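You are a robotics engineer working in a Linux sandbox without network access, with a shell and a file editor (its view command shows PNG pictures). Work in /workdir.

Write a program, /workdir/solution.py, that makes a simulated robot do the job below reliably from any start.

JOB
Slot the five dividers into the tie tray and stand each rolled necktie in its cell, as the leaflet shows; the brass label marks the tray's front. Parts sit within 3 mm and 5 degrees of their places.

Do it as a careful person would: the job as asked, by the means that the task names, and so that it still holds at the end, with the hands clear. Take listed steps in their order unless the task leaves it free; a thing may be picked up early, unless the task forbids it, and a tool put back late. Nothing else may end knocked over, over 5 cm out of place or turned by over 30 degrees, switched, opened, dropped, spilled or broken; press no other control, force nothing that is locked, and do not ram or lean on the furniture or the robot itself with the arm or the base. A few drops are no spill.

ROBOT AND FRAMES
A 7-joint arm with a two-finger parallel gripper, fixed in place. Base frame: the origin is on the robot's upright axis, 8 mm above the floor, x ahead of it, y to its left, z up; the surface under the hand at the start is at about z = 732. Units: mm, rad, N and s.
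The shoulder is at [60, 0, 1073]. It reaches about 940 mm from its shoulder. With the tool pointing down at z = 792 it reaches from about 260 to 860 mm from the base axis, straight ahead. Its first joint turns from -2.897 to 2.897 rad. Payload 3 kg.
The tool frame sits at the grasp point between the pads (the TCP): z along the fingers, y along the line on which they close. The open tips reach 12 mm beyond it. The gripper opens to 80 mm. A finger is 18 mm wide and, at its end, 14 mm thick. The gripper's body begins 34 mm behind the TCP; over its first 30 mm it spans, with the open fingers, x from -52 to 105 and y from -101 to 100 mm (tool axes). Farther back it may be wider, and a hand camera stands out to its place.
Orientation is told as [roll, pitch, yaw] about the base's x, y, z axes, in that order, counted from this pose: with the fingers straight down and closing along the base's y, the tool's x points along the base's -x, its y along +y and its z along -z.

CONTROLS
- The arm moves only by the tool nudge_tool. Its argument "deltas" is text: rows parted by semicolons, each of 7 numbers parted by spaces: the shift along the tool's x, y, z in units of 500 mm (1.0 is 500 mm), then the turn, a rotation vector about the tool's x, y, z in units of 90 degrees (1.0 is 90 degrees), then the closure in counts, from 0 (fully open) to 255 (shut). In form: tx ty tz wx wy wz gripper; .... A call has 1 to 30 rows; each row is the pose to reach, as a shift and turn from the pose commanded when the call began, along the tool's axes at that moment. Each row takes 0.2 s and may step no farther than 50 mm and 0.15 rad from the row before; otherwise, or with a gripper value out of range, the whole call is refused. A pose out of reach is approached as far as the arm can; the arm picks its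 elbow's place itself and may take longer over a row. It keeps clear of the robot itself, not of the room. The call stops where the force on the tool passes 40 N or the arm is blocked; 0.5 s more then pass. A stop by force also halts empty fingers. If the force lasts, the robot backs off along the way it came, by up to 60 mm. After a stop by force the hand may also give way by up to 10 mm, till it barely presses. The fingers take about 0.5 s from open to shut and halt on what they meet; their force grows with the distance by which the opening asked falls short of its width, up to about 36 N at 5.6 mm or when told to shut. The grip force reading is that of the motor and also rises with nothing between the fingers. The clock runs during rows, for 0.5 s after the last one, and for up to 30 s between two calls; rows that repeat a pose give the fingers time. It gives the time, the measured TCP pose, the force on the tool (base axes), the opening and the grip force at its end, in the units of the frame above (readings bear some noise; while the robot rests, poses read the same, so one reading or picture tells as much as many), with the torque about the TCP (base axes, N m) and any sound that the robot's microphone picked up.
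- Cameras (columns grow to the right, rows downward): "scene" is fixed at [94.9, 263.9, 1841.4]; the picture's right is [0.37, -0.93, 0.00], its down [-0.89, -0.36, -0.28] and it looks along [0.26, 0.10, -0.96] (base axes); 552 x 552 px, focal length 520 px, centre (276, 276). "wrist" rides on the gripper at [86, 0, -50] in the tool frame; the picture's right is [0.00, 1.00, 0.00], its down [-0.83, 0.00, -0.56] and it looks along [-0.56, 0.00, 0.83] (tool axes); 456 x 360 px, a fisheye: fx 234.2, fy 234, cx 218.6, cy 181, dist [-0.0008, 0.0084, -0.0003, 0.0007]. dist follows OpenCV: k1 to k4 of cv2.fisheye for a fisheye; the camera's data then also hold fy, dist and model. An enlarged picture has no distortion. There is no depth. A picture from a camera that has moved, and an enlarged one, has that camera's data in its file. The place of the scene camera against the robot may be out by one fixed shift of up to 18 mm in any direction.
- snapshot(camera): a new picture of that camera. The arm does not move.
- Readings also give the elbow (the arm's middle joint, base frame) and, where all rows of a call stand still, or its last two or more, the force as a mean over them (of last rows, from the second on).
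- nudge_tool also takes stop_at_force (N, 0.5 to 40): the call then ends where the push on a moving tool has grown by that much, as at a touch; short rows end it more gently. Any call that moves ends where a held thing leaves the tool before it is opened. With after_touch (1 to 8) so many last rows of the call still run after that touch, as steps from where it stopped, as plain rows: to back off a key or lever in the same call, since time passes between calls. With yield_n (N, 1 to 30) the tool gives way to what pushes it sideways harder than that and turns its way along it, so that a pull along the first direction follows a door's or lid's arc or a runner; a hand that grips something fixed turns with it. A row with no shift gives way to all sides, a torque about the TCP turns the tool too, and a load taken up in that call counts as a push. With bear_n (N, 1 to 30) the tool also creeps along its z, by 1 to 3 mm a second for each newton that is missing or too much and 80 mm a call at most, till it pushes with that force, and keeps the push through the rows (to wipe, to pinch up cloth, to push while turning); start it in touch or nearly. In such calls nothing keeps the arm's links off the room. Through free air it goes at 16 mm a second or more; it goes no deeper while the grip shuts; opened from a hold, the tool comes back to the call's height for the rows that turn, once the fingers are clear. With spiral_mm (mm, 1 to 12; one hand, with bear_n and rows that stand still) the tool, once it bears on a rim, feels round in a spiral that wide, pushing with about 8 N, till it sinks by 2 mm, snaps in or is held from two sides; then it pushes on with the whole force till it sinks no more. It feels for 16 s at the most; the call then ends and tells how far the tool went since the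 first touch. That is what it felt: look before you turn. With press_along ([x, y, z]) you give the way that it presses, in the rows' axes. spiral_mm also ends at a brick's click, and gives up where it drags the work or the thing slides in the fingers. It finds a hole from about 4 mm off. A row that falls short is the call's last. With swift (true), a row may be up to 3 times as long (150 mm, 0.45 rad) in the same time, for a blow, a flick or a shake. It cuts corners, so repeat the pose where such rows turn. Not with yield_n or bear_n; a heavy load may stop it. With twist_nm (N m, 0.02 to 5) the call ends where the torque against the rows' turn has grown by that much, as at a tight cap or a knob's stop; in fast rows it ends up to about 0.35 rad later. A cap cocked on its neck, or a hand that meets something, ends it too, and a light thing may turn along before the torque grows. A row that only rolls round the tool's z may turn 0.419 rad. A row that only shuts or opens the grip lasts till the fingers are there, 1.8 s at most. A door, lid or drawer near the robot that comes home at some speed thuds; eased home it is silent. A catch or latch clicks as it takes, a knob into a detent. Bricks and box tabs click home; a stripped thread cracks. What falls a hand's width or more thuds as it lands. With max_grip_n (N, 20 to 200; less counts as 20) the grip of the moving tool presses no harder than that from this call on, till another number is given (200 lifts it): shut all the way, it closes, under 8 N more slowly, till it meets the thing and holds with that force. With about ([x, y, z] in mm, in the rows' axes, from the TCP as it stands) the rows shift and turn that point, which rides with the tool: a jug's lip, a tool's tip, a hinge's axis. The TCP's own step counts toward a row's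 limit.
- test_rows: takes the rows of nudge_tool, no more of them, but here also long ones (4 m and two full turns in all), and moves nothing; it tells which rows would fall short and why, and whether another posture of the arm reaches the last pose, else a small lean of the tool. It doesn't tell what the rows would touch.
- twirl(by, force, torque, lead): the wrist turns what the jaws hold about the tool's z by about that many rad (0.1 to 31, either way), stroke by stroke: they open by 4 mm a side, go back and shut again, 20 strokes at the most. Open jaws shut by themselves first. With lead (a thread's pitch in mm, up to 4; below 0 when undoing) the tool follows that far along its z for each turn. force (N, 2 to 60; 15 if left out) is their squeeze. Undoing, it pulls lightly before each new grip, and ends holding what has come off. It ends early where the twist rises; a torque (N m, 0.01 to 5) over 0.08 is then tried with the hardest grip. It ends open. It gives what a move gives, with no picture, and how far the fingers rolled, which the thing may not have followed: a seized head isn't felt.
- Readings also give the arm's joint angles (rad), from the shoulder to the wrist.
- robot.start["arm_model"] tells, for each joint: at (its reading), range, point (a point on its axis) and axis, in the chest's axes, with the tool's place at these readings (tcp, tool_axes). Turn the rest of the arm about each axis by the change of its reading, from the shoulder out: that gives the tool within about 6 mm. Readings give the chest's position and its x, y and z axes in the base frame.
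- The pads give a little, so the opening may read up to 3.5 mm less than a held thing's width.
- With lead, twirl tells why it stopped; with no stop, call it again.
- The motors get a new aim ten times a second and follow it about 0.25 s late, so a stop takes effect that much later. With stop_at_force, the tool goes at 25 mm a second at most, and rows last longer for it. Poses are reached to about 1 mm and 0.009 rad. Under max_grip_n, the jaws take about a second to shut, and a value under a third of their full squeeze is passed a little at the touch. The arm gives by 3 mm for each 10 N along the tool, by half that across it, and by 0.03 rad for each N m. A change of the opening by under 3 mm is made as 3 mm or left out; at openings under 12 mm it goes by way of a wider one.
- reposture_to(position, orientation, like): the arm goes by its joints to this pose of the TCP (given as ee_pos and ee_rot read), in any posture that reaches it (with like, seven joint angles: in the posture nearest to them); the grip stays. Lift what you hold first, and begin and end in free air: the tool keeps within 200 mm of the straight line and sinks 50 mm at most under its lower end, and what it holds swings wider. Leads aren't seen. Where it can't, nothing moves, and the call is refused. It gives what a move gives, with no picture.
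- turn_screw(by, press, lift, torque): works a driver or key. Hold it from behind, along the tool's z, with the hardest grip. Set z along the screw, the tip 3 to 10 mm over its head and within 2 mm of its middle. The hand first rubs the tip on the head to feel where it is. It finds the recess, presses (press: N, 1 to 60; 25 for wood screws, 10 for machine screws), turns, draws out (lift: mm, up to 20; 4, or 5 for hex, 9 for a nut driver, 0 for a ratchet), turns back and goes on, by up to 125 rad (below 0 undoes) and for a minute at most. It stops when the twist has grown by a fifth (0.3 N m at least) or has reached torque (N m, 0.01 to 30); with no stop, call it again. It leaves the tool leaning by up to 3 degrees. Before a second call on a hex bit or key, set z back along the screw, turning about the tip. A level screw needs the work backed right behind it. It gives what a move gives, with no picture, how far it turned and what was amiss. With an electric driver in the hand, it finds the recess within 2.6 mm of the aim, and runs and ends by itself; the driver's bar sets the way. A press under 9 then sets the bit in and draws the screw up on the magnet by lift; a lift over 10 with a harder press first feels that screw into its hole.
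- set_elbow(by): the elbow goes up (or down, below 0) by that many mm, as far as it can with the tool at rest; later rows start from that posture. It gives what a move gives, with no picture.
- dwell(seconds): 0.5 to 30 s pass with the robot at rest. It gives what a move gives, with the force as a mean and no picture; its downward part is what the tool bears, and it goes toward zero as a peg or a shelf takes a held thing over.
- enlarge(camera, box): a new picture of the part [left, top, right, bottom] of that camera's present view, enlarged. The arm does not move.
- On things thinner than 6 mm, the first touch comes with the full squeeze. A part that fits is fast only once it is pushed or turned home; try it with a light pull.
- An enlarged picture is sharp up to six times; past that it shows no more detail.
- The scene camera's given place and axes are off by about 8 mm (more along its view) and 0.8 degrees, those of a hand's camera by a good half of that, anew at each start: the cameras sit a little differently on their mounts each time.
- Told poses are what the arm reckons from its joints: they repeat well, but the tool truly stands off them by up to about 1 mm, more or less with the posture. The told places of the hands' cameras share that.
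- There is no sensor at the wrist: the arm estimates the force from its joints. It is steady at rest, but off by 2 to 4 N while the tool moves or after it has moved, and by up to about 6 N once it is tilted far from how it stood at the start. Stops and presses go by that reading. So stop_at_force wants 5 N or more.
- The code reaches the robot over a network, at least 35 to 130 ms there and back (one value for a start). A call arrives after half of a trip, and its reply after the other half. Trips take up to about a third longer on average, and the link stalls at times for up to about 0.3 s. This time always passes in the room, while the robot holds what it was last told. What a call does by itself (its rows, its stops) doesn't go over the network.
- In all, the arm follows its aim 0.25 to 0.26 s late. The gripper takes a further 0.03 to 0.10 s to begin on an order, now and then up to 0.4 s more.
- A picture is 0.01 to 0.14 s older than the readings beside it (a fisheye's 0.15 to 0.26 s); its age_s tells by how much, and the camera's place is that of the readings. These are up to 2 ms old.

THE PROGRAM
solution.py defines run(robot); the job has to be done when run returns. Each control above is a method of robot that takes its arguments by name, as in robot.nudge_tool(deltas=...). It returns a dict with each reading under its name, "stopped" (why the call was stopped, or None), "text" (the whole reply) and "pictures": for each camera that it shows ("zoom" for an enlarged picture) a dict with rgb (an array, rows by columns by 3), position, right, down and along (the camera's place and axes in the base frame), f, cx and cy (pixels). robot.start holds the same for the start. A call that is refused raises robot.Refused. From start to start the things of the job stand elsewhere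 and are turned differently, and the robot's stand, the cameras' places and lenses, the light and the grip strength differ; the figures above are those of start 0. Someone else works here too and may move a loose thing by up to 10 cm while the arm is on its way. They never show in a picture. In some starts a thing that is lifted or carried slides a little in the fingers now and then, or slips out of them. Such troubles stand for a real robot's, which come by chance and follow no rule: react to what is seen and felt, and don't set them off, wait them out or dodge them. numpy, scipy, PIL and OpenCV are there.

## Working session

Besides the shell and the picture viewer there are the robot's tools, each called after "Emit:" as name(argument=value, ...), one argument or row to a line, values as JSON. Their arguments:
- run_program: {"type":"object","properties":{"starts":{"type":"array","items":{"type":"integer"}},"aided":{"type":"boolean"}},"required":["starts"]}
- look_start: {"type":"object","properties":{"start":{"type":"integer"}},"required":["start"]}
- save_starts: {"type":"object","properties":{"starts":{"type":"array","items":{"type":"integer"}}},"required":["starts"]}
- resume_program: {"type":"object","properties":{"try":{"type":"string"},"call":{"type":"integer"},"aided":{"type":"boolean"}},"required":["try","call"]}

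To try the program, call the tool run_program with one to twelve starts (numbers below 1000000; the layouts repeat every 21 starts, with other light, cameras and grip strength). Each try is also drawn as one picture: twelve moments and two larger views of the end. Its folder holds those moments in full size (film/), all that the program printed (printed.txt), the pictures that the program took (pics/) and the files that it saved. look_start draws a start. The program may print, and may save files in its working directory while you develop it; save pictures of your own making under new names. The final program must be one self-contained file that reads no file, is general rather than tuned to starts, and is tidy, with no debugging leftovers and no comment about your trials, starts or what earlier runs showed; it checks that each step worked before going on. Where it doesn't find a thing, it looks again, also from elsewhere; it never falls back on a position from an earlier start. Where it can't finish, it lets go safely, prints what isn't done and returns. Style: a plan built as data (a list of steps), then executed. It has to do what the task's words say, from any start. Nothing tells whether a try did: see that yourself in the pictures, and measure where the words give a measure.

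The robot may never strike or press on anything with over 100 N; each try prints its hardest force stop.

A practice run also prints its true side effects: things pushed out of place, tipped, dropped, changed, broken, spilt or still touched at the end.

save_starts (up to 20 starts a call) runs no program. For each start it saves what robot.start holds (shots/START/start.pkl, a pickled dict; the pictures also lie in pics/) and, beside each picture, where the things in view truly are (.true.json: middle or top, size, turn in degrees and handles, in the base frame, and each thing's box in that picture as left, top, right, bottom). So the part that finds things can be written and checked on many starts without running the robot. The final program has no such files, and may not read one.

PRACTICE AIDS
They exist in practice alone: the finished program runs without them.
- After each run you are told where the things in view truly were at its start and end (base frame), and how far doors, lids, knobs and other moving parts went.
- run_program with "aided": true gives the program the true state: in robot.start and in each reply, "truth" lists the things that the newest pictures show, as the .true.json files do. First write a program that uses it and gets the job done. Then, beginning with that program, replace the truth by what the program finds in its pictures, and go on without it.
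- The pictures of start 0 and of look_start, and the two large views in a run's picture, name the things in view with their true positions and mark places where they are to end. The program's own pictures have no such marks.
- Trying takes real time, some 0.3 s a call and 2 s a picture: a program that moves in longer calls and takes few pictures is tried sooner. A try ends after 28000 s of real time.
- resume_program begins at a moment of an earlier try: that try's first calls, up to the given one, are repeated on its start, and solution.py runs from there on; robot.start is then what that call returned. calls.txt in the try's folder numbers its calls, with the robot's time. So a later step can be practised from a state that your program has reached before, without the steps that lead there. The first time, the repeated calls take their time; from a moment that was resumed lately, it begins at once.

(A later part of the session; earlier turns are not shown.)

```bash
cd /workdir && cat dev/p7_job.py
```

```text
# ---------------------------------------------------------------- grips and motions

CARRY = 78.0                                # a carried part's height over the table, clear of the ties
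END_TO_GRIP = 81.5                          # a held divider's near end stays in the camera's view
FACE_OPENING, EDGE_OPENING, TIE_OPENING = 26.0, 44.0, 64.0
CAGE = 14.0                                 # an opening in which a divider stands loose but cannot fall
IN_PADS = np.array([1, 0, 1, 0, 1, 0])      # the shifts and turns that closing pads do not square up
ROLL = 0.3

# A divider goes in leaning, so that one lower edge finds the slots: first its near end, which is drawn
# against wall and rib, then its far end. Rows: gap of the near end from its wall; that end's shift
# toward the rib and height over the rim; the same for the far end; the lean.
OVER_SLOTS = (2.2, 0.3, 8.0, 0.0, 16.0, ROLL)
INTO_SLOTS = [(2.2, 0.3, -2.0, 0.0, 6.0, ROLL),
              (-1.0, 3.0, -3.5, 0.0, 4.0, ROLL),
              (-1.5, 2.8, -3.5, 0.0, -2.0, ROLL),
              (-1.5, 2.8, -3.5, 3.0, -3.5, ROLL),
              (-1.2, 3.4, -6.0, 3.6, -6.0, 0.0),
              (-1.0, 3.4, -12.0, 3.6, -12.0, 0.0)]
HOME = (-1.0, 3.4, -33.0, 3.6, -33.0, 0.0)

# A fallen divider is laid across the tray's rim. There the leaning hand closes on it step by step: one pad
# stops its lower edge and the other slips under it and tips it up. Rows: the hand's lean, the opening,
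# the stopping pad's distance from that edge, and how far its tip reaches past the edge.
RIM_STANDS = [turn(z=flip) @ shift(x, 0, RIM) @ turn(z=np.pi / 2) for x in (12, -24, -56, -75.5, -96) for flip in (0, np.pi)]
LYING = shift(0, -2, 2) @ turn(x=np.pi / 2)
TIPPING = [(0, 60, 14, 8), (0, 38, 3, 8), (0.58, 38, 4.5, 3), (0.58, 33, 2, 6), (0.58, 29.5, 2, 6),
           (0.58, 26, 2, 5.5), (0.58, 22.5, 2, 5), (0.58, 19, 2, 4), (0.58, 15.5, 2, 3.5), (0.58, 12, 3, 3)]

# Grips on a tie, the best first: the hand's angle to the tie's axis, and the TCP's distance
# from that axis and below the tie's top.
TIE_STYLES = [(0, 0, 12), (0.2, 0, 12), (0.4, 0, 12), (0.6, 0, 11), (0.75, 3, 9), (0.8, 9, 7), (0.8, 14, 6),
              (1.05, 6, 22), (1.05, 13, 22), (1.57, 8, 30), (-1.57, 8, 30), (1.57, 20, 30), (-1.57, 20, 30),
              (2.1, 6, 38), (2.62, 0, 48)]


def divider_grip(divider):
    return shift(END_TO_GRIP - divider.length / 2, 0, DIVIDER_HEIGHT - 8) @ DOWN


def any_divider_grips(divider):
    """Sets of grips on a divider in any pose, the best first, each with the width that it holds."""
    marks = np.linspace(-1, 1, 11) * (divider.length / 2 - 12)
    for roll, lean in ((0, 0), (0.25, 0), (0, 0.3), (0.5, 0), (0.4, 0.3), (0, 0.6), (0.4, 0.6)):
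        turns = [turn(x=way) @ turn(z=flip) for way in {roll, -roll} for flip in (0, np.pi)]
        tips = 12 * np.cos(lean) + 9.5 * np.sin(lean)
        for depth in (18, 10):
            yield 4, [shift(x, 0, DIVIDER_HEIGHT) @ way @ shift(z=tips - depth) @ turn(y=lean) @ DOWN
                      for x in marks for way in turns]
        for depth in (5, 3, 1.3):
            yield 32, [shift(x, 0, DIVIDER_HEIGHT / 2) @ turn(x=-np.pi / 2) @ way
                       @ shift(z=tips - depth - 16 * np.sin(roll)) @ turn(y=lean) @ DOWN for x in marks for way in turns]


def slotting_pose(divider, side, stage):
    """The divider's pose at a stage of going in, in the frame of its final place."""
    gap, near_y, near_z, far_y, far_z, roll = stage
    length = divider.length
    return (shift(gap - length / 2 - 0.5, side * near_y, DIVIDER_HEIGHT + near_z)
            @ turn(z=side * (far_y - near_y) / length) @ turn(y=(near_z - far_z) / length)
            @ turn(x=-side * roll) @ shift(length / 2, -2 * side, 0))


def tipping_hand(stage, flip):
    """The hand's pose at a stage of tipping a divider up, in the frame of its stand."""
    lean, opening, gap, past = stage
    return shift(0, -2, 4) @ turn(x=lean) @ shift(0, gap - opening / 2, 12 - past) @ turn(z=flip) @ DOWN


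def tie_grips(lean, back, depth):
    return [turn(z=angle) @ shift(back * np.sign(lean), 0, -depth) @ turn(y=lean) @ DOWN
            for angle in np.arange(96) * np.pi / 48]


# ---------------------------------------------------------------- the steps of the job

class Job(Bench):

    def __init__(self, robot):
        super().__init__(robot)
        self.grip_views = []                # spots on the held part, with their pictures as it was taken

    def survey(self):
        self.rests.update({divider: ("rack", divider.in_rack) for divider in DIVIDERS})
        self.find_tray()
        self.find_leaflet()
        self.calibrate_camera()
        self.find_leaflet()
        self.find_rack()
        self.find_ties()
        self.find_front()
        self.known_table = spatial.Delaunay([box.pose[:2, 3] for box in self.obstacles()])

    # ------------------------------------------------------------ handling any part

    def above(self, pose, height=HOVER):
        return shift(z=self.table + height - pose[2, 3]) @ pose

    def choose_grip(self, grips, opening, need, places, *skip):
        """The grip that leaves the hand room at all places and turns it least; None if none has the room needed."""
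        grips = [grip for grip in grips if all((place @ grip)[2, 2] < -0.3 and in_reach(place @ grip, 0.03) for place in places)]
        if not grips:
            return None
        hands = [[place @ grip for grip in grips] for place in places]
        rooms = np.min([self.room(poses, opening, *skip) for poses in hands], axis=0)
        polar = np.array([[to_polar(pose) for pose in poses] for poses in hands])
        effort = (0.5 * np.abs(polar[..., 5]) + 6 * norm(polar[..., 3:5])).sum(0) + 0.01 * norm(np.array(grips)[:, :3, 3])
        merit = np.where(rooms > need, np.minimum(rooms, 9) - effort, -np.inf)
        return grips[merit.argmax()] if rooms.max() > need else None

    def lower(self, goal, slack):
        """Goes down to the goal, slowly over the last stretch, where a touch ends the move too."""
        self.move(shift(z=slack) @ goal, pace=5, stop_at_force=10)
        self.arm.line(goal, pace=1, free=False, stop_at_force=7)
        self.check_move()

    def close_on(self, part, pose, grip, width):
        for opening in (width + 5, 0):
            self.arm.jaws(opening)
        if abs(self.arm.width - width) > 2 + 0.15 * width:
            raise Trouble(f"the {part.name} is not between the fingers")
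        held = step_pose(pose_step(inv(self.arm.pose) @ pose @ grip) * IN_PADS) @ inv(grip)
        self.rests[part] = "hand", held
        self.sure_tails.discard(part)
        spots = [held] if part in TIES else [held @ shift(x - part.length / 2, 0, DIVIDER_HEIGHT) for x in (58, 7)]
        self.grip_views = [(spot, self.look_at_grip(spot)) for spot in spots]
        log("held", part.name, self.arm.width, off(self, part, self.pose_of(part))); maybe_slide(self)  #dev

    def look_at_grip(self, spot):
        half = 26 if self.held in TIES else 8
        return self.arm.look(apply(self.arm.pose @ spot, square_grid(half, half)))

    def has_slid(self, spots=2):
        compare = tie_has_slid if self.held in TIES else divider_has_slid
        return any(compare(view, self.look_at_grip(spot), spot) for spot, view in self.grip_views[:spots])

    def at_carry_height(self, hand):
        lowest = self.held.box.at(hand @ self.rests[self.held][1]).skin(300)[:, 2].min()
        return shift(z=max(self.table + CARRY - lowest, 0)) @ hand

    def lift(self):
        start, end = self.arm.aim, self.at_carry_height(self.arm.aim)
        if end[2, 3] > start[2, 3] + 3:
            self.move(*[shift(z=rise) @ start for rise in (2, 5, 9, 15) if start[2, 3] + rise < end[2, 3]], end, pace=15)

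    def hand_for(self, pose):
        """The hand pose that puts the held part in a pose of the tray's frame."""
        return self.frames["tray"] @ pose @ inv(self.rests[self.held][1])

    def ease(self, pose, opening):
        """Rates how well the hand can put its part in a pose of the tray's frame."""
        return in_reach(self.hand_for(pose), 0.15), min(self.room([self.hand_for(pose)], opening)[0], 5)

    def carry_over_tray(self, pose):
        self.lift()
        self.travel(self.at_carry_height(self.hand_for(pose)))
        self.sight("tray")

    def release(self, holder, pose):
        self.rests[self.held] = holder, pose
        self.arm.jaws(self.arm.width + 12)
        self.move(self.above(self.arm.aim), pace=15)

    def draw_tray_near(self):
        """While an empty cell is out of reach, hooks the shut fingers behind a wall or divider and draws the tray nearer."""
        for _ in range(8):
            tray = self.frames["tray"]
            cells = [tray @ tie.in_tray @ shift(z=-12) @ DOWN for tie in TIES if self.holder(tie) != "tray"]
            if self.held or all(reach_left(cell) > 5 for cell in cells):
                return
            pull = shift(*16 * unit(SHOULDER[:2] - tray[:2, 3]))
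            hooks = [shift(x, y, RIM + 2) @ turn(z=flip) @ DOWN
                     for x in range(-119, 120, 17) for y in range(-85, 86, 17) for flip in np.arange(4) * np.pi / 2]
            catches = clearance(pull @ tray @ hooks, hand_skin(0), placed(WALLS + self.contents("tray", TIES), tray)) < -1
            hook = self.choose_grip(list(itertools.compress(hooks, catches)), 0, 3, [tray])
            if hook is None:
                break
            log("draw tray", S(hook), min(map(reach_left, cells)))  #dev
            self.arm.jaws(0)
            self.travel(self.above(tray @ hook))
            self.move(tray @ hook, pull @ pull @ tray @ hook, pace=5, stop_at_force=15)
            self.move(self.above(self.arm.aim), pace=15)
            self.find_again("tray")
        raise Trouble("the tray cannot be drawn within reach")

    # ------------------------------------------------------------ dividers

    def grasp_in_rack(self, divider):
        """Takes a divider near the end that is toward the robot; one too far off for that is fetched with any grip."""
        grip = divider_grip(divider)
        ways = [way for way in (np.eye(4), turn(z=np.pi)) if in_reach(self.pose_of(divider) @ way @ grip, 0.2)]
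        way = max(ways, key=lambda way: reach_left(self.pose_of(divider) @ way @ grip), default=None)
        if way is None or reach_left(self.pose_of(divider) @ way @ grip) < 7:
            self.travel(*self.vantages(self.frames["rack"][:3, 3], 250))
            self.sight("rack")
            self.grasp_anyhow(divider)
            self.renew_grip(divider)
            return
        self.arm.opening = FACE_OPENING
        self.travel(self.above(self.pose_of(divider) @ way @ grip))
        self.sight("rack")
        pose = self.sight_end(divider, self.pose_of(divider) @ way, 10, 45)
        self.move(shift(z=28) @ pose @ grip)
        self.move(pose @ grip, pace=5, stop_at_force=10)
        self.close_on(divider, pose, grip, 4)

    def free_stands(self, divider):
        """The stands on the rim at which a divider's ends touch nothing."""
        skin = np.concatenate([divider.box.at(way @ divider.on_stand).skin(10) for way in (LYING, np.eye(4))])
        rooms = clearance(self.frames["tray"] @ np.array(RIM_STANDS), skin, self.obstacles("tray", "rack", *DIVIDERS))
        return [stand for stand, room in zip(RIM_STANDS, rooms) if room >= min(rooms.max(), 12)]

    def tipping_places(self, divider):
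        """The stands on the rim, each with a turn of the hand, at which there is room to tip a divider up."""
        for stand, flip in itertools.product(self.free_stands(divider), (0, np.pi)):
            hands = [self.frames["tray"] @ stand @ tipping_hand(stage, flip) for stage in TIPPING]
            if all(in_reach(hand, 0.15) and self.room([hand], stage[1], divider)[0] > 1 for hand, stage in zip(hands, TIPPING)):
                yield stand, flip

    def grasp_anyhow(self, divider):
        pose = self.pose_of(divider)
        pose = pose @ turn(z=np.pi * (pose[2, 1] < 0))
        flat = [shift(z=6) @ self.frames["tray"] @ stand @ LYING @ divider.on_stand
                for stand, _ in self.tipping_places(divider)]
        for width, grips in any_divider_grips(divider):
            opening = FACE_OPENING if width == 4 else EDGE_OPENING
            for places in [[pose]] if width == 4 else [[pose, place] for place in flat]:
                grip = self.choose_grip(grips, opening, -0.5, places, divider)
                if grip is not None:
                    log("fallen grip", width, S(grip), self.room([pose @ grip], opening, divider))  #dev
                    self.arm.opening = opening
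                    self.travel(self.above(pose @ grip @ shift(z=-20)))
                    self.move(pose @ grip @ shift(z=-20), pace=10)
                    self.move(pose @ grip @ shift(z=-4), pace=3, stop_at_force=10)
                    self.arm.line(pose @ grip @ shift(z=2.5), pace=0.6, free=False, stop_at_force=6)
                    self.close_on(divider, pose, grip, width)
                    return
        raise Trouble(f"the hand has no room to take the {divider.name}")

    def tip_divider_up(self, divider):
        """Lays a divider that is held by its edges across the rim and takes it by its faces."""
        places = [(stand, flip, stand @ LYING @ divider.on_stand) for stand, flip in self.tipping_places(divider)]
        if not places:
            raise Trouble(f"there is no room to raise the {divider.name}")
        stand, flip, flat = max(places, key=lambda place: self.ease(place[2], EDGE_OPENING))
        self.carry_over_tray(flat)
        self.lower(shift(z=4) @ self.hand_for(flat), 6)
        self.release("loose", self.frames["tray"] @ flat)
        hands = [self.frames["tray"] @ stand @ tipping_hand(stage, flip) for stage in TIPPING]
        self.travel(self.above(hands[0]))
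        self.move(shift(z=30) @ hands[0], pace=10)
        for hand, (_, opening, _, _) in zip(hands, TIPPING):
            self.arm.opening = opening
            self.move(hand, pace=3, stop_at_force=12)
            keep("tip", self.arm.window((-.7, -.6), (.7, .7)))  #dev
        grip = inv(divider.on_stand) @ shift(z=12) @ turn(z=flip) @ DOWN
        self.close_on(divider, self.arm.pose @ inv(grip), grip, 4)

    def stand_divider_on_rim(self, divider):
        """Stands a divider that is held by its faces across the rim."""
        held = self.rests[divider][1]
        grip = inv(held @ turn(z=np.pi * (held[0, 0] > 0)))
        self.rests[divider] = "hand", inv(step_pose(pose_step(grip @ DOWN) * IN_PADS) @ DOWN)
        stands = [stand @ divider.on_stand @ turn(z=flip) for stand in self.free_stands(divider) for flip in (0, np.pi)]
        stand = max(stands, key=lambda stand: self.ease(stand, CAGE))
        self.carry_over_tray(stand)
        self.lower(self.hand_for(stand), 25)
        return stand

    def renew_grip(self, divider):
        """Takes a held divider anew as it stands on the rim: squarely, and at the right distance from its end."""
        if self.arm.width > CAGE:
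            self.tip_divider_up(divider)
        stand = self.stand_divider_on_rim(divider)
        pose, grip = self.frames["tray"] @ stand, divider_grip(divider)
        self.rests[divider] = "loose", pose
        self.arm.jaws(CAGE)
        for span in (16, 8, 4):
            pose = self.sight_end(divider, pose, span, -8, pace=3, stop_at_force=12)
        self.move(pose @ grip, pace=3)
        self.close_on(divider, pose, grip, 4)

    def insert_divider(self, divider):
        def pose(flip, side, stage):
            return divider.in_tray @ turn(z=flip) @ slotting_pose(divider, side, stage)

        def merit(way):
            hands = [self.hand_for(pose(*way, stage)) for stage in (OVER_SLOTS, INTO_SLOTS[3], HOME)]
            return (all(in_reach(hand, 0.15) for hand in hands),
                    min(self.room(hands, 4, *DIVIDERS).min(), 11) - 3 * abs(to_polar(hands[0])[5]))

        way = max(itertools.product((0, np.pi), (-1, 1)), key=merit)
        self.carry_over_tray(shift(z=85) @ pose(*way, HOME))
        if self.has_slid():
            raise Trouble(f"the {divider.name} has slid in the fingers")
        self.move(self.hand_for(pose(*way, OVER_SLOTS)), pace=10)
        self.move(*[self.hand_for(pose(*way, stage)) for stage in INTO_SLOTS], pace=1, free=False, stop_at_force=20)
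        self.move(shift(z=2.5) @ self.hand_for(pose(*way, HOME)), pace=3, free=False, stop_at_force=20)
        self.arm.line(self.hand_for(pose(*way, HOME)), pace=1, free=False, stop_at_force=10)
        if self.has_slid(spots=1):
            raise Trouble(f"the {divider.name} has slid in the fingers")
        self.release("tray", divider.in_tray)
        self.sight("tray")

    def check_divider(self, divider):
        """Makes sure that both ends of a divider are in their slots."""
        spin = to_polar(self.arm.aim)[5]
        self.travel(*self.vantages(self.box_of(divider).pose[:3, 3], 250, [spin, 0], 0.45, 0.1))
        self.sight("tray")
        ends = [self.pose_of(divider) @ turn(z=flip) @ shift(-divider.length / 2, 0, DIVIDER_HEIGHT) for flip in (0, np.pi)]
        for end in ends:
            view = self.arm.look(apply(end, square_grid(20, 20)))
            found, contrast = find_end(view, end, 4, divider.tone)
            log("check end", contrast, S(inv(end) @ found)[:2]); keep("end", view, end, found)  #dev
            if contrast < 0.1 or norm((found - end)[:3, 3]) > 2.5:
                self.lose(divider)
                raise Trouble(f"the {divider.name} does not sit in its slots")

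    def slot_divider(self, divider):
        self.draw_tray_near()
        if self.holder(divider) == "loose":
            self.grasp_anyhow(divider)
        if self.holder(divider) == "hand":
            self.renew_grip(divider)
        if self.holder(divider) == "rack":
            self.grasp_in_rack(divider)
        if self.holder(divider) == "hand":
            self.insert_divider(divider)
        self.check_divider(divider)

    # ------------------------------------------------------------ ties

    def grip_for(self, tie, *skip):
        """The best grip that the hand has room for, if possible one that also suits the tie's cell."""
        here, cell = self.pose_of(tie), self.frames["tray"] @ tie.in_tray
        for style, places in [(TIE_STYLES[0], [here, cell])] + [(style, [here]) for style in TIE_STYLES]:
            grip = self.choose_grip(tie_grips(*style), TIE_OPENING, 1.5, places, tie, *skip)
            if grip is not None:
                log("style", style, len(places))  #dev
                return grip
        return None

    def make_room(self, tie):
        """Moves the tie that is most in the way of taking this one."""
        others = [other for other in self.parts_in("table") if other is not tie]
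        grip = self.grip_for(tie, *others)
        if grip is None:
            raise Trouble(f"the hand cannot get at the {tie.name}")
        hand, skin = self.pose_of(tie) @ grip, hand_skin(TIE_OPENING)
        for other in sorted(others, key=lambda other: clearance([hand], skin, [self.box_of(other)])[0]):
            if self.grip_for(other) is not None:
                self.grasp_tie(other)
                self.park_tie(other)
                return

    def grasp_tie(self, tie):
        self.arm.opening = TIE_OPENING
        self.travel(self.above(self.pose_of(tie) @ self.grip_for(tie), 120))
        found = self.examine_tie(self.pose_of(tie))
        if found:
            self.note_tie(tie, self.holder(tie), found)
        elif self.holder(tie) == "table":
            self.lose(tie)
        moved = self.new_ties(self.arm.window(*WIDE[0]), [self.pose_of(other) for other in TIES if other in self.rests])
        if moved or tie not in self.rests:
            self.find_ties(*moved)
            return
        pose, grip = self.pose_of(tie), self.grip_for(tie)
        if grip is None:
            raise Trouble(f"the hand has no room to take the {tie.name}")
        if norm(pose_step(inv(self.arm.aim) @ pose @ grip)[3:]) > 0.3:
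            self.travel(self.above(pose @ grip, 120))
        self.move(shift(z=36) @ pose @ grip)
        self.move(pose @ grip, pace=5, stop_at_force=10)
        self.close_on(tie, pose, grip, 2 * TIE_RADIUS)

    def free_spots(self, near):
        """Points on the table with room round them, the handiest first."""
        grid = apply(shift(*near[:2], self.table + 15), square_grid(600, 15)).reshape(-1, 3)
        radius = norm(grid[:, :2] - SHOULDER[:2])
        grid = grid[(self.known_table.find_simplex(grid[:, :2]) >= 0) & (radius > 380) & (radius < 760)]
        things = self.obstacles() + [Box((-142, -108, 0), (142, 108, RIM), self.frames["tray"]),
                                     Box((-82, -118, 0), (82, 118, RIM), self.frames["rack"])]
        gap = np.min([box.distance(grid) for box in things], axis=0)
        grid, gap = grid[gap > 42], gap[gap > 42]
        return grid[np.argsort(norm(grid - near) - 6 * np.minimum(gap, 70)), :2]

    def park_tie(self, tie):
        """Stands the held tie on a free spot or, if the grip does not allow that, lays it there with its top to the robot."""
        held = self.rests[tie][1]
        lean = np.arctan2(held[0, 2], -held[2, 2])
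        stands = -0.55 < lean < 1.2
        tilt = lean if stands else lean - np.sign(lean) * np.pi / 2
        spins = np.arange(-1.4, 3.2, 0.35) if stands else np.array([0, -0.5, 0.5, -1, 1]) + np.pi * (lean < 0)
        spins = sorted(spins, key=lambda spin: abs(spin - to_polar(self.arm.aim)[5]))
        self.lift()
        for spot in self.free_spots(self.arm.aim[:3, 3]):
            middle = np.r_[spot, self.table + (TIE_HEIGHT / 2 if stands else TIE_RADIUS)]
            hands = [turn(z=bearing(spot) + spin) @ turn(y=tilt) @ DOWN for spin in spins]
            hands = [shift(*middle - (hand @ held @ tie.box.pose)[:3, 3]) @ hand for hand in hands]
            for hand, room in zip(hands, self.room(hands, TIE_OPENING)):
                if room > 3 and in_reach(hand, 0.15) and self.try_travel(self.at_carry_height(hand)):
                    log("park", lean, to_polar(hand), room)  #dev
                    self.move(shift(z=40) @ hand, pace=10)
                    self.lower(shift(z=-3) @ hand, 18)
                    self.release(*self.settle(tie, hand @ held))
                    return
        raise Trouble(f"there is no free spot for the {tie.name}")

    def seat_tie(self, tie):
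        """Stands the held tie in its cell, or parks it for a better grip."""
        hand = self.hand_for(tie.in_tray)
        if hand[2, 2] < -0.995 and in_reach(hand) and self.room([hand], TIE_OPENING)[0] > 0.5:
            self.carry_over_tray(tie.in_tray)
            if not self.has_slid():
                self.lower(self.hand_for(tie.in_tray), 3)
                self.release("tray", tie.in_tray)
                return
        self.park_tie(tie)

    def check_tie(self, tie, distance, angle):
        """Looks at a tie in its cell; if it is off by more than that, it counts as loose again."""
        found = self.examine_tie(self.pose_of(tie))
        if not found:
            self.lose(tie)
            raise Trouble(f"the {tie.name} does not stand in its cell")
        miss = pose_step(inv(self.pose_of(tie)) @ found.pose)
        log("SEAT", S(inv(self.pose_of(tie)) @ found.pose), found.tail_is_sure)  #dev
        if norm(miss[:3]) > distance or norm(miss[3:]) > (angle if found.tail_is_sure else 0.22):
            self.note_tie(tie, "loose", found)
        return self.holder(tie) == "tray"

    def stand_tie(self, tie):
        if self.held not in (None, tie):
            self.park_tie(self.held)
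        for _ in range(12):
            self.draw_tray_near()
            if self.holder(tie) is None:
                self.find_stray(tie)
            elif self.holder(tie) == "hand":
                self.seat_tie(tie)
            elif self.holder(tie) != "tray" and self.grip_for(tie) is None:
                self.make_room(tie)
            elif self.holder(tie) != "tray":
                self.grasp_tie(tie)
            else:
                if norm((self.arm.aim - self.pose_of(tie))[:2, 3]) > 20:
                    self.travel(*self.vantages(self.pose_of(tie)[:3, 3], 180))
                self.sight("tray")
                if self.check_tie(tie, 1.8, 0.07):
                    return
        raise Trouble(f"the {tie.name} did not come to stand in its cell")

    # ------------------------------------------------------------ finishing and mishaps

    def inspect(self):
        """Looks at all ties from the tray's back, where their tails show best, and puts right any that is off."""
        spins = yaw_of(self.frames["tray"]) - np.pi / 2 - self.ahead + np.array([0, -0.4, 0.4, -0.8, 0.8, np.pi])
        for angle in (0.058, 0.07, 0.08):
            for tie in TIES:
                if self.holder(tie) != "tray":
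                    self.stand_tie(tie)
            self.travel(*self.vantages(apply(self.frames["tray"], [0, 0, RIM]), 280, spins, 0.1, 0.4))
            self.sight("tray")
            if all([self.check_tie(tie, 2.6, angle) for tie in TIES]):
                return
        raise Trouble("not all ties stand as they should")

    def withdraw(self):
        self.travel(from_polar(self.ahead, 450, self.table + 300))

    def get_clear(self):
        """Notes whether the hand has lost its part, and raises it."""
        if self.held:
            self.arm.jaws(0)
            if self.arm.width < 1.5:
                log("LOST", self.held.name, S(self.arm.pose)[:3])  #dev
                self.lose(self.held)
        if not self.held:
            self.arm.jaws(max(self.arm.opening, min(self.arm.width + 12, TIE_OPENING)))
        if self.arm.aim[2, 3] < self.table + HOVER - 5:
            self.move(self.above(self.arm.aim), pace=5, stop_at_force=20)

    def regroup(self):
        """After a mishap: finds everything anew that may have been moved or have fallen."""
        self.get_clear()
        if self.known_table is None:
            return
        for part in [] if self.held else self.parts_in("loose"):
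            self.lose(part)
        save_state(self)  #dev
        self.find_again("tray")
        if any(self.holder(divider) != "tray" for divider in DIVIDERS):
            self.find_again("rack")
        self.find_ties()
        for part in self.parts_in(None):
            if part in self.last_seen:
                self.find_stray(part)

    def give_up(self):
        """Puts down what the hand holds and takes the hand away."""
        self.get_clear()
        part = self.held
        if part in TIES:
            self.park_tie(part)
        elif part:
            place = RIM_STANDS[0] @ (LYING if self.arm.width > CAGE else np.eye(4)) @ part.on_stand
            place = max((place, turn(z=np.pi) @ place), key=lambda place: in_reach(self.hand_for(place)))
            self.travel(self.at_carry_height(self.hand_for(place)))
            self.lower(self.hand_for(place), 25)
            self.release("loose", self.frames["tray"] @ place)
        self.withdraw()


PLAN = [("look over the table", Job.survey, ()),
        *[(f"slot in the {divider.name}", Job.slot_divider, (divider,)) for divider in DIVIDERS],
        *[(f"stand the {tie.name} in its cell", Job.stand_tie, (tie,)) for tie in TIES],
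        ("check the filled tray", Job.inspect, ()),
        ("take the hand away", Job.withdraw, ())]
ATTEMPTS = 6


def carry_out(job, title, action, arguments):
    """Tries a step until it has worked; False if it never does."""
    for attempt in range(ATTEMPTS):
        try:
            if attempt:
                job.regroup()
            action(job, *arguments)
            return True
        except (Trouble, job.arm.robot.Refused) as trouble:
            log("TROUBLE", trouble); trouble = str(trouble)[:75]  #dev
            print(f"{title}: {trouble}")
    return False


def run(robot):
    job = Job(robot)
    STATE["job"] = job  #dev
    for number, step in enumerate(PLAN):
        log("==", step[0])  #dev
        if not carry_out(job, *step):
            carry_out(job, "let go", Job.give_up, ())
            print("Not done:", "; ".join(title for title, _, _ in PLAN[number:]))
            return
    print("Done.")
```

```bash
cd /workdir && cat dev/p6_bench.py
```

```text
# ---------------------------------------------------------------- knowing where things are

ROUGH_TABLE = 735.0                         # only for the first looks; the tray then gives the height
HOVER = 135.0                               # height of the TCP over the table between two places
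WIDE = [((-0.85, -0.95), (0.85, 0.75))]
SURVEY_STOPS = [(-0.4, 430), (-0.4, 730), (-0.85, 730), (-0.95, 430), (0.1, 380), (0.05, 700),
                (0.55, 730), (0.7, 400), (-0.2, 600), (-0.65, 600), (-1.3, 560)]
HALVES = [((-1.0, -0.75), (0.12, 0.37)), ((-0.12, -0.75), (1.0, 0.37))]

Sighting = collections.namedtuple("Sighting", "pose tint tail_is_sure")


class Bench:
    """Keeps track of the things on the table and moves the hand among them."""

    def __init__(self, robot):
        self.arm = Arm(robot)
        self.table = ROUGH_TABLE
        self.frames = {"table": np.eye(4), "loose": np.eye(4)}
        self.rests = {}                     # part -> (the frame that holds it or "hand", its pose there)
        self.last_seen = {}                 # part -> where it was when it went missing
        self.tints = {tie: tie.tint for tie in TIES}
        self.sure_tails = set()             # the ties whose turn is known from the tail's better side
        self.table_colour = None
        self.known_table = None             # the area within which things stood at first
        scene = robot.start["pictures"]["scene"]
        self.ahead = bearing(scene["position"] + np.multiply(
            scene["along"], (ROUGH_TABLE - scene["position"][2]) / scene["along"][2]))

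    def holder(self, part):
        return self.rests.get(part, [None])[0]

    def parts_in(self, holder):
        return [part for part in DIVIDERS + TIES if self.holder(part) == holder]

    @property
    def held(self):
        return next(iter(self.parts_in("hand")), None)

    def pose_of(self, part):
        holder, pose = self.rests[part]
        return (self.arm.pose if holder == "hand" else self.frames[holder]) @ pose

    def box_of(self, part):
        return part.box.at(self.pose_of(part))

    def lose(self, part):
        self.last_seen[part] = self.box_of(part).pose[:2, 3]
        del self.rests[part]

    def contents(self, holder, skip=()):
        return [part.box.at(self.rests[part][1]) for part in self.parts_in(holder) if part not in skip]

    def obstacles(self, *skip):
        boxes = []
        for name, frame in self.frames.items():
            shape = {"tray": WALLS, "rack": RACK, "leaflet": [LEAFLET]}.get(name, [])
            boxes += placed(([] if name in skip else shape) + self.contents(name, skip), frame)
        return boxes

    def screens(self, *skip):
        """Everything that may hide something from the camera."""
        return self.obstacles(*skip) + placed(self.contents("hand", skip), self.arm.pose)

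    def room(self, poses, opening, *skip):
        """For each pose, how far hand and wrist stay from the table and the things on it."""
        ground = Box((-2000, -2000, 0), (2000, 2000, self.table))
        floor = Box((-INNER[0], -INNER[1], 0), (*INNER, FLOOR), self.frames["tray"])
        wrists = np.array([wrist_of(pose)[2] for pose in poses]) - self.table - TIE_HEIGHT - WRIST_RADIUS
        return np.minimum(clearance(poses, hand_skin(round(opening)), self.obstacles(*skip) + [ground, floor]), wrists)

    # ------------------------------------------------------------ moving

    def route(self, goal):
        """A clear way to the goal, drawn in or raised where need be; None if there is none."""
        here, load = self.arm.aim, self.contents("hand")
        skin = np.concatenate([hand_skin(round(max(self.arm.width, self.arm.opening)))] + [box.skin(10) for box in load])
        obstacles = self.obstacles()
        ends = clearance([here, goal], skin, obstacles)
        if not in_reach(goal) or ends[1] < 0.5:
            return None
        for inward, upward in ((0, 0), (0, 30), (60, 0), (60, 40), (160, 50), (300, 200)):
            stops = [here]
            for end in (here, goal) if inward + upward else ():
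                polar = to_polar(end)
                polar[1:3] = max(polar[1] - inward, min(polar[1], 380)), polar[2] + upward
                stops.append(from_polar(*polar))
            poses = [pose for one, other in zip(stops, stops[1:] + [goal]) for pose in arc(one, other)]
            if (min(map(reach_left, poses)) > 0 and clearance(poses, skin, obstacles).min() > min(18, ends.min() - 2)
                    and self.arm.can_follow(poses)):
                return poses + [goal] * 2
        return None

    def try_travel(self, *goals):
        """Goes to the first of the goals that can be reached; False if there is none."""
        self.arm.raise_elbow()
        poses = next(filter(None, map(self.route, goals)), None)
        self.check_move(poses and self.arm.send(poses))
        return poses is not None

    def travel(self, *goals):
        if not self.try_travel(*goals):
            raise Trouble("there is no clear way for the hand")

    def move(self, *goals, **options):
        self.check_move(self.arm.line(*goals, **options))

    def check_move(self, stopped=None):
        if self.held and self.arm.width < 1.5:
            raise Trouble(f"the {self.held.name} has slipped out of the fingers")
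        if stopped:
            raise Trouble(f"the hand was stopped ({stopped})")

    def vantages(self, target, height, spins=(0.0,), lean=0.25, slant=0.2):
        """Hand poses from which the camera sees the target from that height, the best first."""
        for inward, spin in itertools.product((0, 50, 100, 160, -70, 240), spins):
            heading = turn(z=bearing(target) + spin)
            hand = heading @ turn(y=lean) @ DOWN
            eye = target + apply(heading, [-height * np.tan(slant), 0, height + abs(inward) / 2])
            pose = shift(*eye - apply(hand, self.arm.mount[:3, 3]) - apply(turn(z=bearing(target)), [inward, 0, 0])) @ hand
            if in_reach(pose) and self.room([pose], FULL_OPEN)[0] > 20:
                yield pose

    # ------------------------------------------------------------ finding things

    def sweep(self, stops, windows=WIDE, height=335, lean=0.25):
        """Wide pictures from above everything, at pairs of bearing (from straight ahead) and radius."""
        for angle, radius in stops:
            if self.try_travel(from_polar(self.ahead + angle, radius, self.table + height, 0, lean - 0.15 * (radius > 690))):
                for window in windows:
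                    yield self.arm.window(*window)

    def find_tray(self):
        for view in self.sweep([(0, 480), (0.3, 600), (-0.3, 600), (0.6, 450), (-0.6, 450)]):
            pose, _ = find_shape(view, WALLS, self.table, DARK)
            pose, _ = search_outline(view, WALLS, pose, (8, 8, 20, 0.03), (2, 2, 5, 0.015), DARK)
            pose, share = fit_outline([view], WALLS, pose, [5, 5, 10, 0, 0, 0.03], DARK)
            log("find tray", share, S(pose))  #dev
            if share > 0.6:
                self.frames["tray"], self.ahead = pose, bearing(pose[:3, 3])
                return
        raise Trouble("the tray was not found")

    def find_leaflet(self):
        guess = shift(*self.frames["tray"][:3, 3]) @ turn(z=self.ahead - np.pi / 2) @ shift(y=320)
        radius = to_polar(guess @ DOWN)[1] - 350
        for view in self.sweep([(angle, radius) for angle in (-0.1, -0.35, 0.15)], height=420, lean=-0.2):
            pose, contrast = find_leaflet(view, guess, 280, 0.96)
            log("find leaflet", contrast, S(inv(guess) @ pose)); keep("leaflet", view, pose)  #dev
            if contrast > 0.45:
                self.frames["leaflet"] = pose
                return
        raise Trouble("the leaflet was not found")

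    def find_rack(self):
        shape = RACK + self.contents("rack")
        for view in self.sweep([(0.5, 580), (0.8, 500), (0.2, 680), (-0.5, 580), (1.1, 580)]):
            pose, contrast = find_shape(view, shape, self.table, WARM, self.obstacles("rack", *DIVIDERS))
            pose, share = fit_outline([view], shape, pose, [5, 5, 0, 0, 0, 0.03], WARM)
            log("find rack", contrast, share, S(pose)); keep("rack", view, pose)  #dev
            if contrast > 0.22 and share > 0.55:
                self.frames["rack"] = pose
                return
        raise Trouble("the rack was not found")

    def calibrate_camera(self):
        tray, views = self.frames["tray"], []
        for spin, lean, height in ((-1.4, 0.25, 270), (0, 0, 230), (0, 0.55, 300), (1.5, 0.3, 270),
                                   (3.0, 0.45, 320), (3.0, 0.15, 280)):
            self.travel(*self.vantages(apply(tray, [0, 0, RIM]), height, [spin, 0.8 * spin], lean, 0.45 - lean))
            views.append(self.arm.look(Box((-160, -125, 0), (160, 125, RIM), tray).skin(80)))
        keep("cal", tray, *views)  #dev
        tray, correction, misfit = calibrate(views, tray)
        log("calibrate", misfit, S(correction), off(self, "tray", tray))  #dev
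        if misfit > 2.5:
            raise Trouble("the looks at the tray do not agree")
        self.frames["tray"], self.table, self.arm.correction = tray, tray[2, 3], correction

    def sight(self, name, span=0):
        """Measures anew where the tray or the rack stands, from where the hand is."""
        pose, dividers = self.frames[name], self.contents(name, TIES)
        view = self.arm.look(Box((-165 - span, -135 - span, 0), (165 + span, 135 + span, RIM), pose).skin(60))
        screens = self.screens(name, *set(self.parts_in(name)) - set(TIES))
        shape, tone = ([box.top() for box in WALLS + RIBS + dividers], None) if name == "tray" else (RACK + dividers, WARM)
        if span:
            pose, _ = search_outline(view, shape, pose, (span, span, 0, 0.7), (4, 4, 1, 0.04), tone, screens)
        nudged, contrast = search_outline(view, shape, pose, (12, 12, 0, 0.06), (1.5, 1.5, 1, 0.015), tone, screens)
        pose, share = max((fit_outline([view], shape, guess, [3, 3, 0, 0, 0, 0.02], tone, screens, (1.8, 1.2, 1.2))
                           for guess in (pose, nudged)), key=lambda fit: fit[1])
        log("sight", name, contrast, share, S(inv(self.frames[name]) @ pose), off(self, name, pose)); keep("sight" + name, view, pose)  #dev
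        if contrast < 0.3 or share < (0.72 if name == "tray" else 0.4) or norm((pose - self.frames[name])[:3, 3]) > 8 + 2 * span:
            raise Trouble(f"the {name} is not where it was")
        self.frames[name] = pose
        return view

    def find_again(self, name):
        """Looks from higher up, all round the place where the tray or the rack stood."""
        for height, spin in ((330, 0), (380, 1.0), (380, -1.0)):
            try:
                self.travel(*self.vantages(self.frames[name][:3, 3], height, [spin], 0.45, 0.1))
                self.sight(name, 125)
                return self.sight(name)
            except Trouble:
                continue
        raise Trouble(f"the {name} was not found again")

    def find_front(self):
        """Turns the tray's frame so that the brass label lies at -y."""
        tray = self.frames["tray"]
        for side in sorted((tray, tray @ turn(z=np.pi)), key=lambda side: norm(apply(side, [0, -100, 0]) - SHOULDER)):
            facing = wrap(yaw_of(side) + np.pi / 2 - self.ahead)
            self.frames["tray"] = side
            self.travel(*self.vantages(apply(side, [0, -108, 20]), 230, [facing, 0.7 * facing], 0.0, 0.5))
            view = self.sight("tray")
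            wall = np.stack(np.meshgrid(np.arange(-90, 91, 3), [-108.5], np.arange(12, 27, 2)), -1)[0]
            points = apply(self.frames["tray"], wall)
            green, clear = logs(view.sample(view.project(points)))[..., 1], view.shows(points, self.screens())
            label, wood = green[clear & (np.abs(wall[..., 0]) < 28)], green[clear & (np.abs(wall[..., 0]) > 45)]
            if min(len(label), len(wood)) > 40:
                log("label", np.median(label) - np.median(wood), len(label), len(wood))  #dev
                if np.median(label) - np.median(wood) < 0.3:
                    self.frames["tray"] = self.frames["tray"] @ turn(z=np.pi)
                return
        raise Trouble("the brass label was not seen")

    def sight_end(self, divider, pose, span, height, **options):
        """Corrects a standing divider's pose along its length, by a look from straight above its end."""
        end = pose @ shift(-divider.length / 2, 0, DIVIDER_HEIGHT)
        self.move(end @ shift(self.arm.camera[0, 3], 0, height) @ DOWN, **options)
        view = self.arm.look(apply(end, square_grid(span + 10, span + 10)))
        found, contrast = find_end(view, end, span, divider.tone)
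        log("end", contrast, S(inv(end) @ found), off(self, divider, pose @ shift((inv(end) @ found)[0, 3]))); keep("end", view, end, found)  #dev
        if contrast < 0.1:
            self.lose(divider)
            raise Trouble(f"the {divider.name} is not where it was")
        self.tints.setdefault(divider, logs(view.flatten(found @ shift(6), 1, 0.5)[0].mean((0, 1))) - self.table_colour)
        return pose @ shift((inv(end) @ found)[0, 3])

    def examine_tie(self, pose, span=14.0):
        """A close look at the end of a tie that faces the camera; None if there is no tie near that pose."""
        eye = (self.arm.pose @ self.arm.camera)[:3, 3]
        face = max(tie_ends(pose), key=lambda end: apply(inv(end), eye)[2])
        view = self.arm.look(apply(face, square_grid(span + 26, span + 26)))
        end, match = search_spiral(view, face, span)
        end, share = fit_spiral([view], end, [5, 5, 0, 0, 0, 0.5])
        if match < 0.5 or share < 0.85:
            log("  no tie at", face[:3, 3], match, share)  #dev
            return None
        tail = measure_tail(view, end)
        end = end @ turn(z=tail or 0.0)
        log("  tie", match, share, tail, off(self, "tie", end))  #dev
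        return Sighting(tie_behind(end, eye), logs(top_colour(view, end)) - self.table_colour,
                        tail is not None and apply(inv(end), eye)[1] > 0)

    def note_tie(self, tie, holder, found):
        """Takes over a sighting; where the tie has not moved, a sure look at its tail outweighs a doubtful one."""
        pose = found.pose
        if found.tail_is_sure:
            self.sure_tails.add(tie)
        elif tie in self.sure_tails and tie in self.rests:
            change = pose_step(inv(pose) @ self.pose_of(tie))
            pose = pose @ turn(z=change[5] * (norm(change[:3]) < 4 and abs(change[5]) < 0.3))
        self.rests[tie] = holder, pose

    def new_ties(self, view, known):
        """Sightings of the ties that stand on the table in a picture, apart from those at known poses."""
        hidden = self.screens(*self.parts_in("table")) + [Box((-142, -108, 0), (142, 108, 70), self.frames["tray"])]
        spots = [shift(*spot) for spot in spot_ties(view, self.table + TIE_HEIGHT, hidden)
                 if all(norm(spot[:2] - pose[:2, 3]) > 12 for pose in known)]
        return [found for found in map(self.examine_tie, spots)
                if found and all(norm((found.pose - pose)[:2, 3]) > 12 for pose in known)]

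    def find_ties(self, *found):
        """Finds the ties that stand on the table; those that are not where they were are told apart by colour."""
        wanted, found = [tie for tie in TIES if self.holder(tie) in (None, "table")], list(found)
        for view in self.sweep(SURVEY_STOPS if wanted else [], HALVES):
            if self.table_colour is None:
                self.table_colour = logs(np.median(view.rgb[100:-100], axis=(0, 1)))
            found += self.new_ties(view, [sighting.pose for sighting in found])
            if len(found) >= len(wanted):
                break
        if not found:
            return
        differences = np.array([[sighting.tint - self.tints[tie] for tie in wanted] for sighting in found])
        unmoved = np.array([[tie in self.rests and norm((sighting.pose - self.pose_of(tie))[:2, 3]) < 12 for tie in wanted]
                            for sighting in found])
        cast = np.zeros(3)
        for _ in range(3):
            misfits = norm(differences - cast) ** 2 - 10 * unmoved
            rows, columns = optimize.linear_sum_assignment(misfits)
            cast = np.median(differences[rows, columns], axis=0) * (len(rows) > 4)
        for row, column in zip(rows, columns):
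            if misfits[row, column] < 0.5:
                self.note_tie(wanted[column], "table", found[row])
                self.tints[wanted[column]] = found[row].tint
            log("TINT", wanted[column].name, found[row][1], misfits[row, column], off(self, wanted[column], found[row][0]))  #dev

    def look_round(self, middle, span, height=290, slant=0.5):
        """Pictures of a square of the table, from above and from all sides that the arm can get to."""
        region, views = Box((-span, -span, 0), (span, span, 50), shift(*middle[:2], self.table)), []
        for spin, angle in ((0, 0.1), (-1.4, slant), (0, slant), (1.5, slant), (2.9, slant)):
            if self.try_travel(*self.vantages(region.pose[:3, 3], height, [spin, 0.8 * spin], 0.6 - angle, angle)):
                views.append(self.arm.look(region.skin(100)))
        keep("stray", STATE["part"].name, self.tints[STATE["part"]] + self.table_colour, np.r_[middle[:2], self.table], span, [(type(b).__name__, b.half, b.pose) for b in self.obstacles()], dict(self.frames), STATE["truth"], *views)  #dev
        return views

    def seek_tie(self, colour, place):
        for lump in spot_lumps(self.look_round(place, 200), colour, np.r_[place, self.table], 200, self.obstacles()):
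            views = self.look_round(lump, 56, 215, 0.75)
            for centre in spot_lumps(views, colour, np.r_[lump[:2], self.table], 40, self.obstacles())[:1]:
                pose = find_fallen_tie(views, centre, colour, self.obstacles())
                if pose is not None:
                    return pose
        return None

    def seek_divider(self, divider, colour, place):
        likely = [self.frames["rack"] @ divider.in_rack, self.frames["tray"] @ divider.in_tray]
        pose, _ = find_fallen_divider(self.look_round(place, 200), divider, colour, self.table, self.obstacles(), likely)
        log("stray?", divider.name, _, S(pose), off(self, divider, pose))  #dev
        views = self.look_round(divider.box.at(pose).pose[:2, 3], 0.35 * divider.length + 35)
        pose, score = find_fallen_divider(views, divider, colour, self.table, self.obstacles(), likely + [pose])
        return pose if score > 0.3 else None

    def find_stray(self, part):
        """Looks for a part where it was last seen and then all over the table; a closer look has to confirm it."""
        places = [from_polar(self.ahead + angle, radius, 0)[:2, 3] for angle, radius in SURVEY_STOPS[:8]]
        last, colour = self.last_seen.get(part, places[0]), self.tints[part] + self.table_colour
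        STATE["part"] = part  #dev
        for place in [last] + sorted(places, key=lambda place: norm(place - last)):
            pose = self.seek_tie(colour, place) if part in TIES else self.seek_divider(part, colour, place)
            if pose is not None:
                log("stray", part.name, S(pose), off(self, part, pose))  #dev
                self.rests[part] = self.settle(part, pose)
                return
        raise Trouble(f"the {part.name} was not found")

    def settle(self, part, pose):
        """What holds a part that was found in a pose, and its pose there."""
        middle = (pose @ part.box.pose)[:3, 3]
        if part in DIVIDERS:
            for holder, slot, play in (("tray", part.in_tray, 1.8), ("rack", part.in_rack, 5)):
                if part.box.at(self.frames[holder] @ slot).distance(part.box.at(pose).skin(300)).max() < play and pose[2, 2] > 0:
                    return holder, slot
            flat = shift(*middle) @ turn(z=yaw_of(pose)) @ turn(x=np.sign(pose[2, 1]) * np.pi / 2) @ inv(part.box.pose)
            for level in self.table + 2 + np.array([0, FLOOR, RIM]):
                if abs(middle[2] - level) < 2.5 and abs(pose[2, 0]) < 0.015 and abs(pose[2, 2]) < 0.2:
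                    return "loose", shift(z=level - middle[2]) @ flat
        elif pose[2, 2] > 0.97:
            in_tray = (np.abs(apply(inv(self.frames["tray"]), middle)[:2]) < INNER).all()
            top = self.table + FLOOR * in_tray + TIE_HEIGHT
            if abs(pose[2, 3] - top) < 7:
                return "loose" if in_tray else "table", shift(*middle[:2], top)
        return "loose", pose
```

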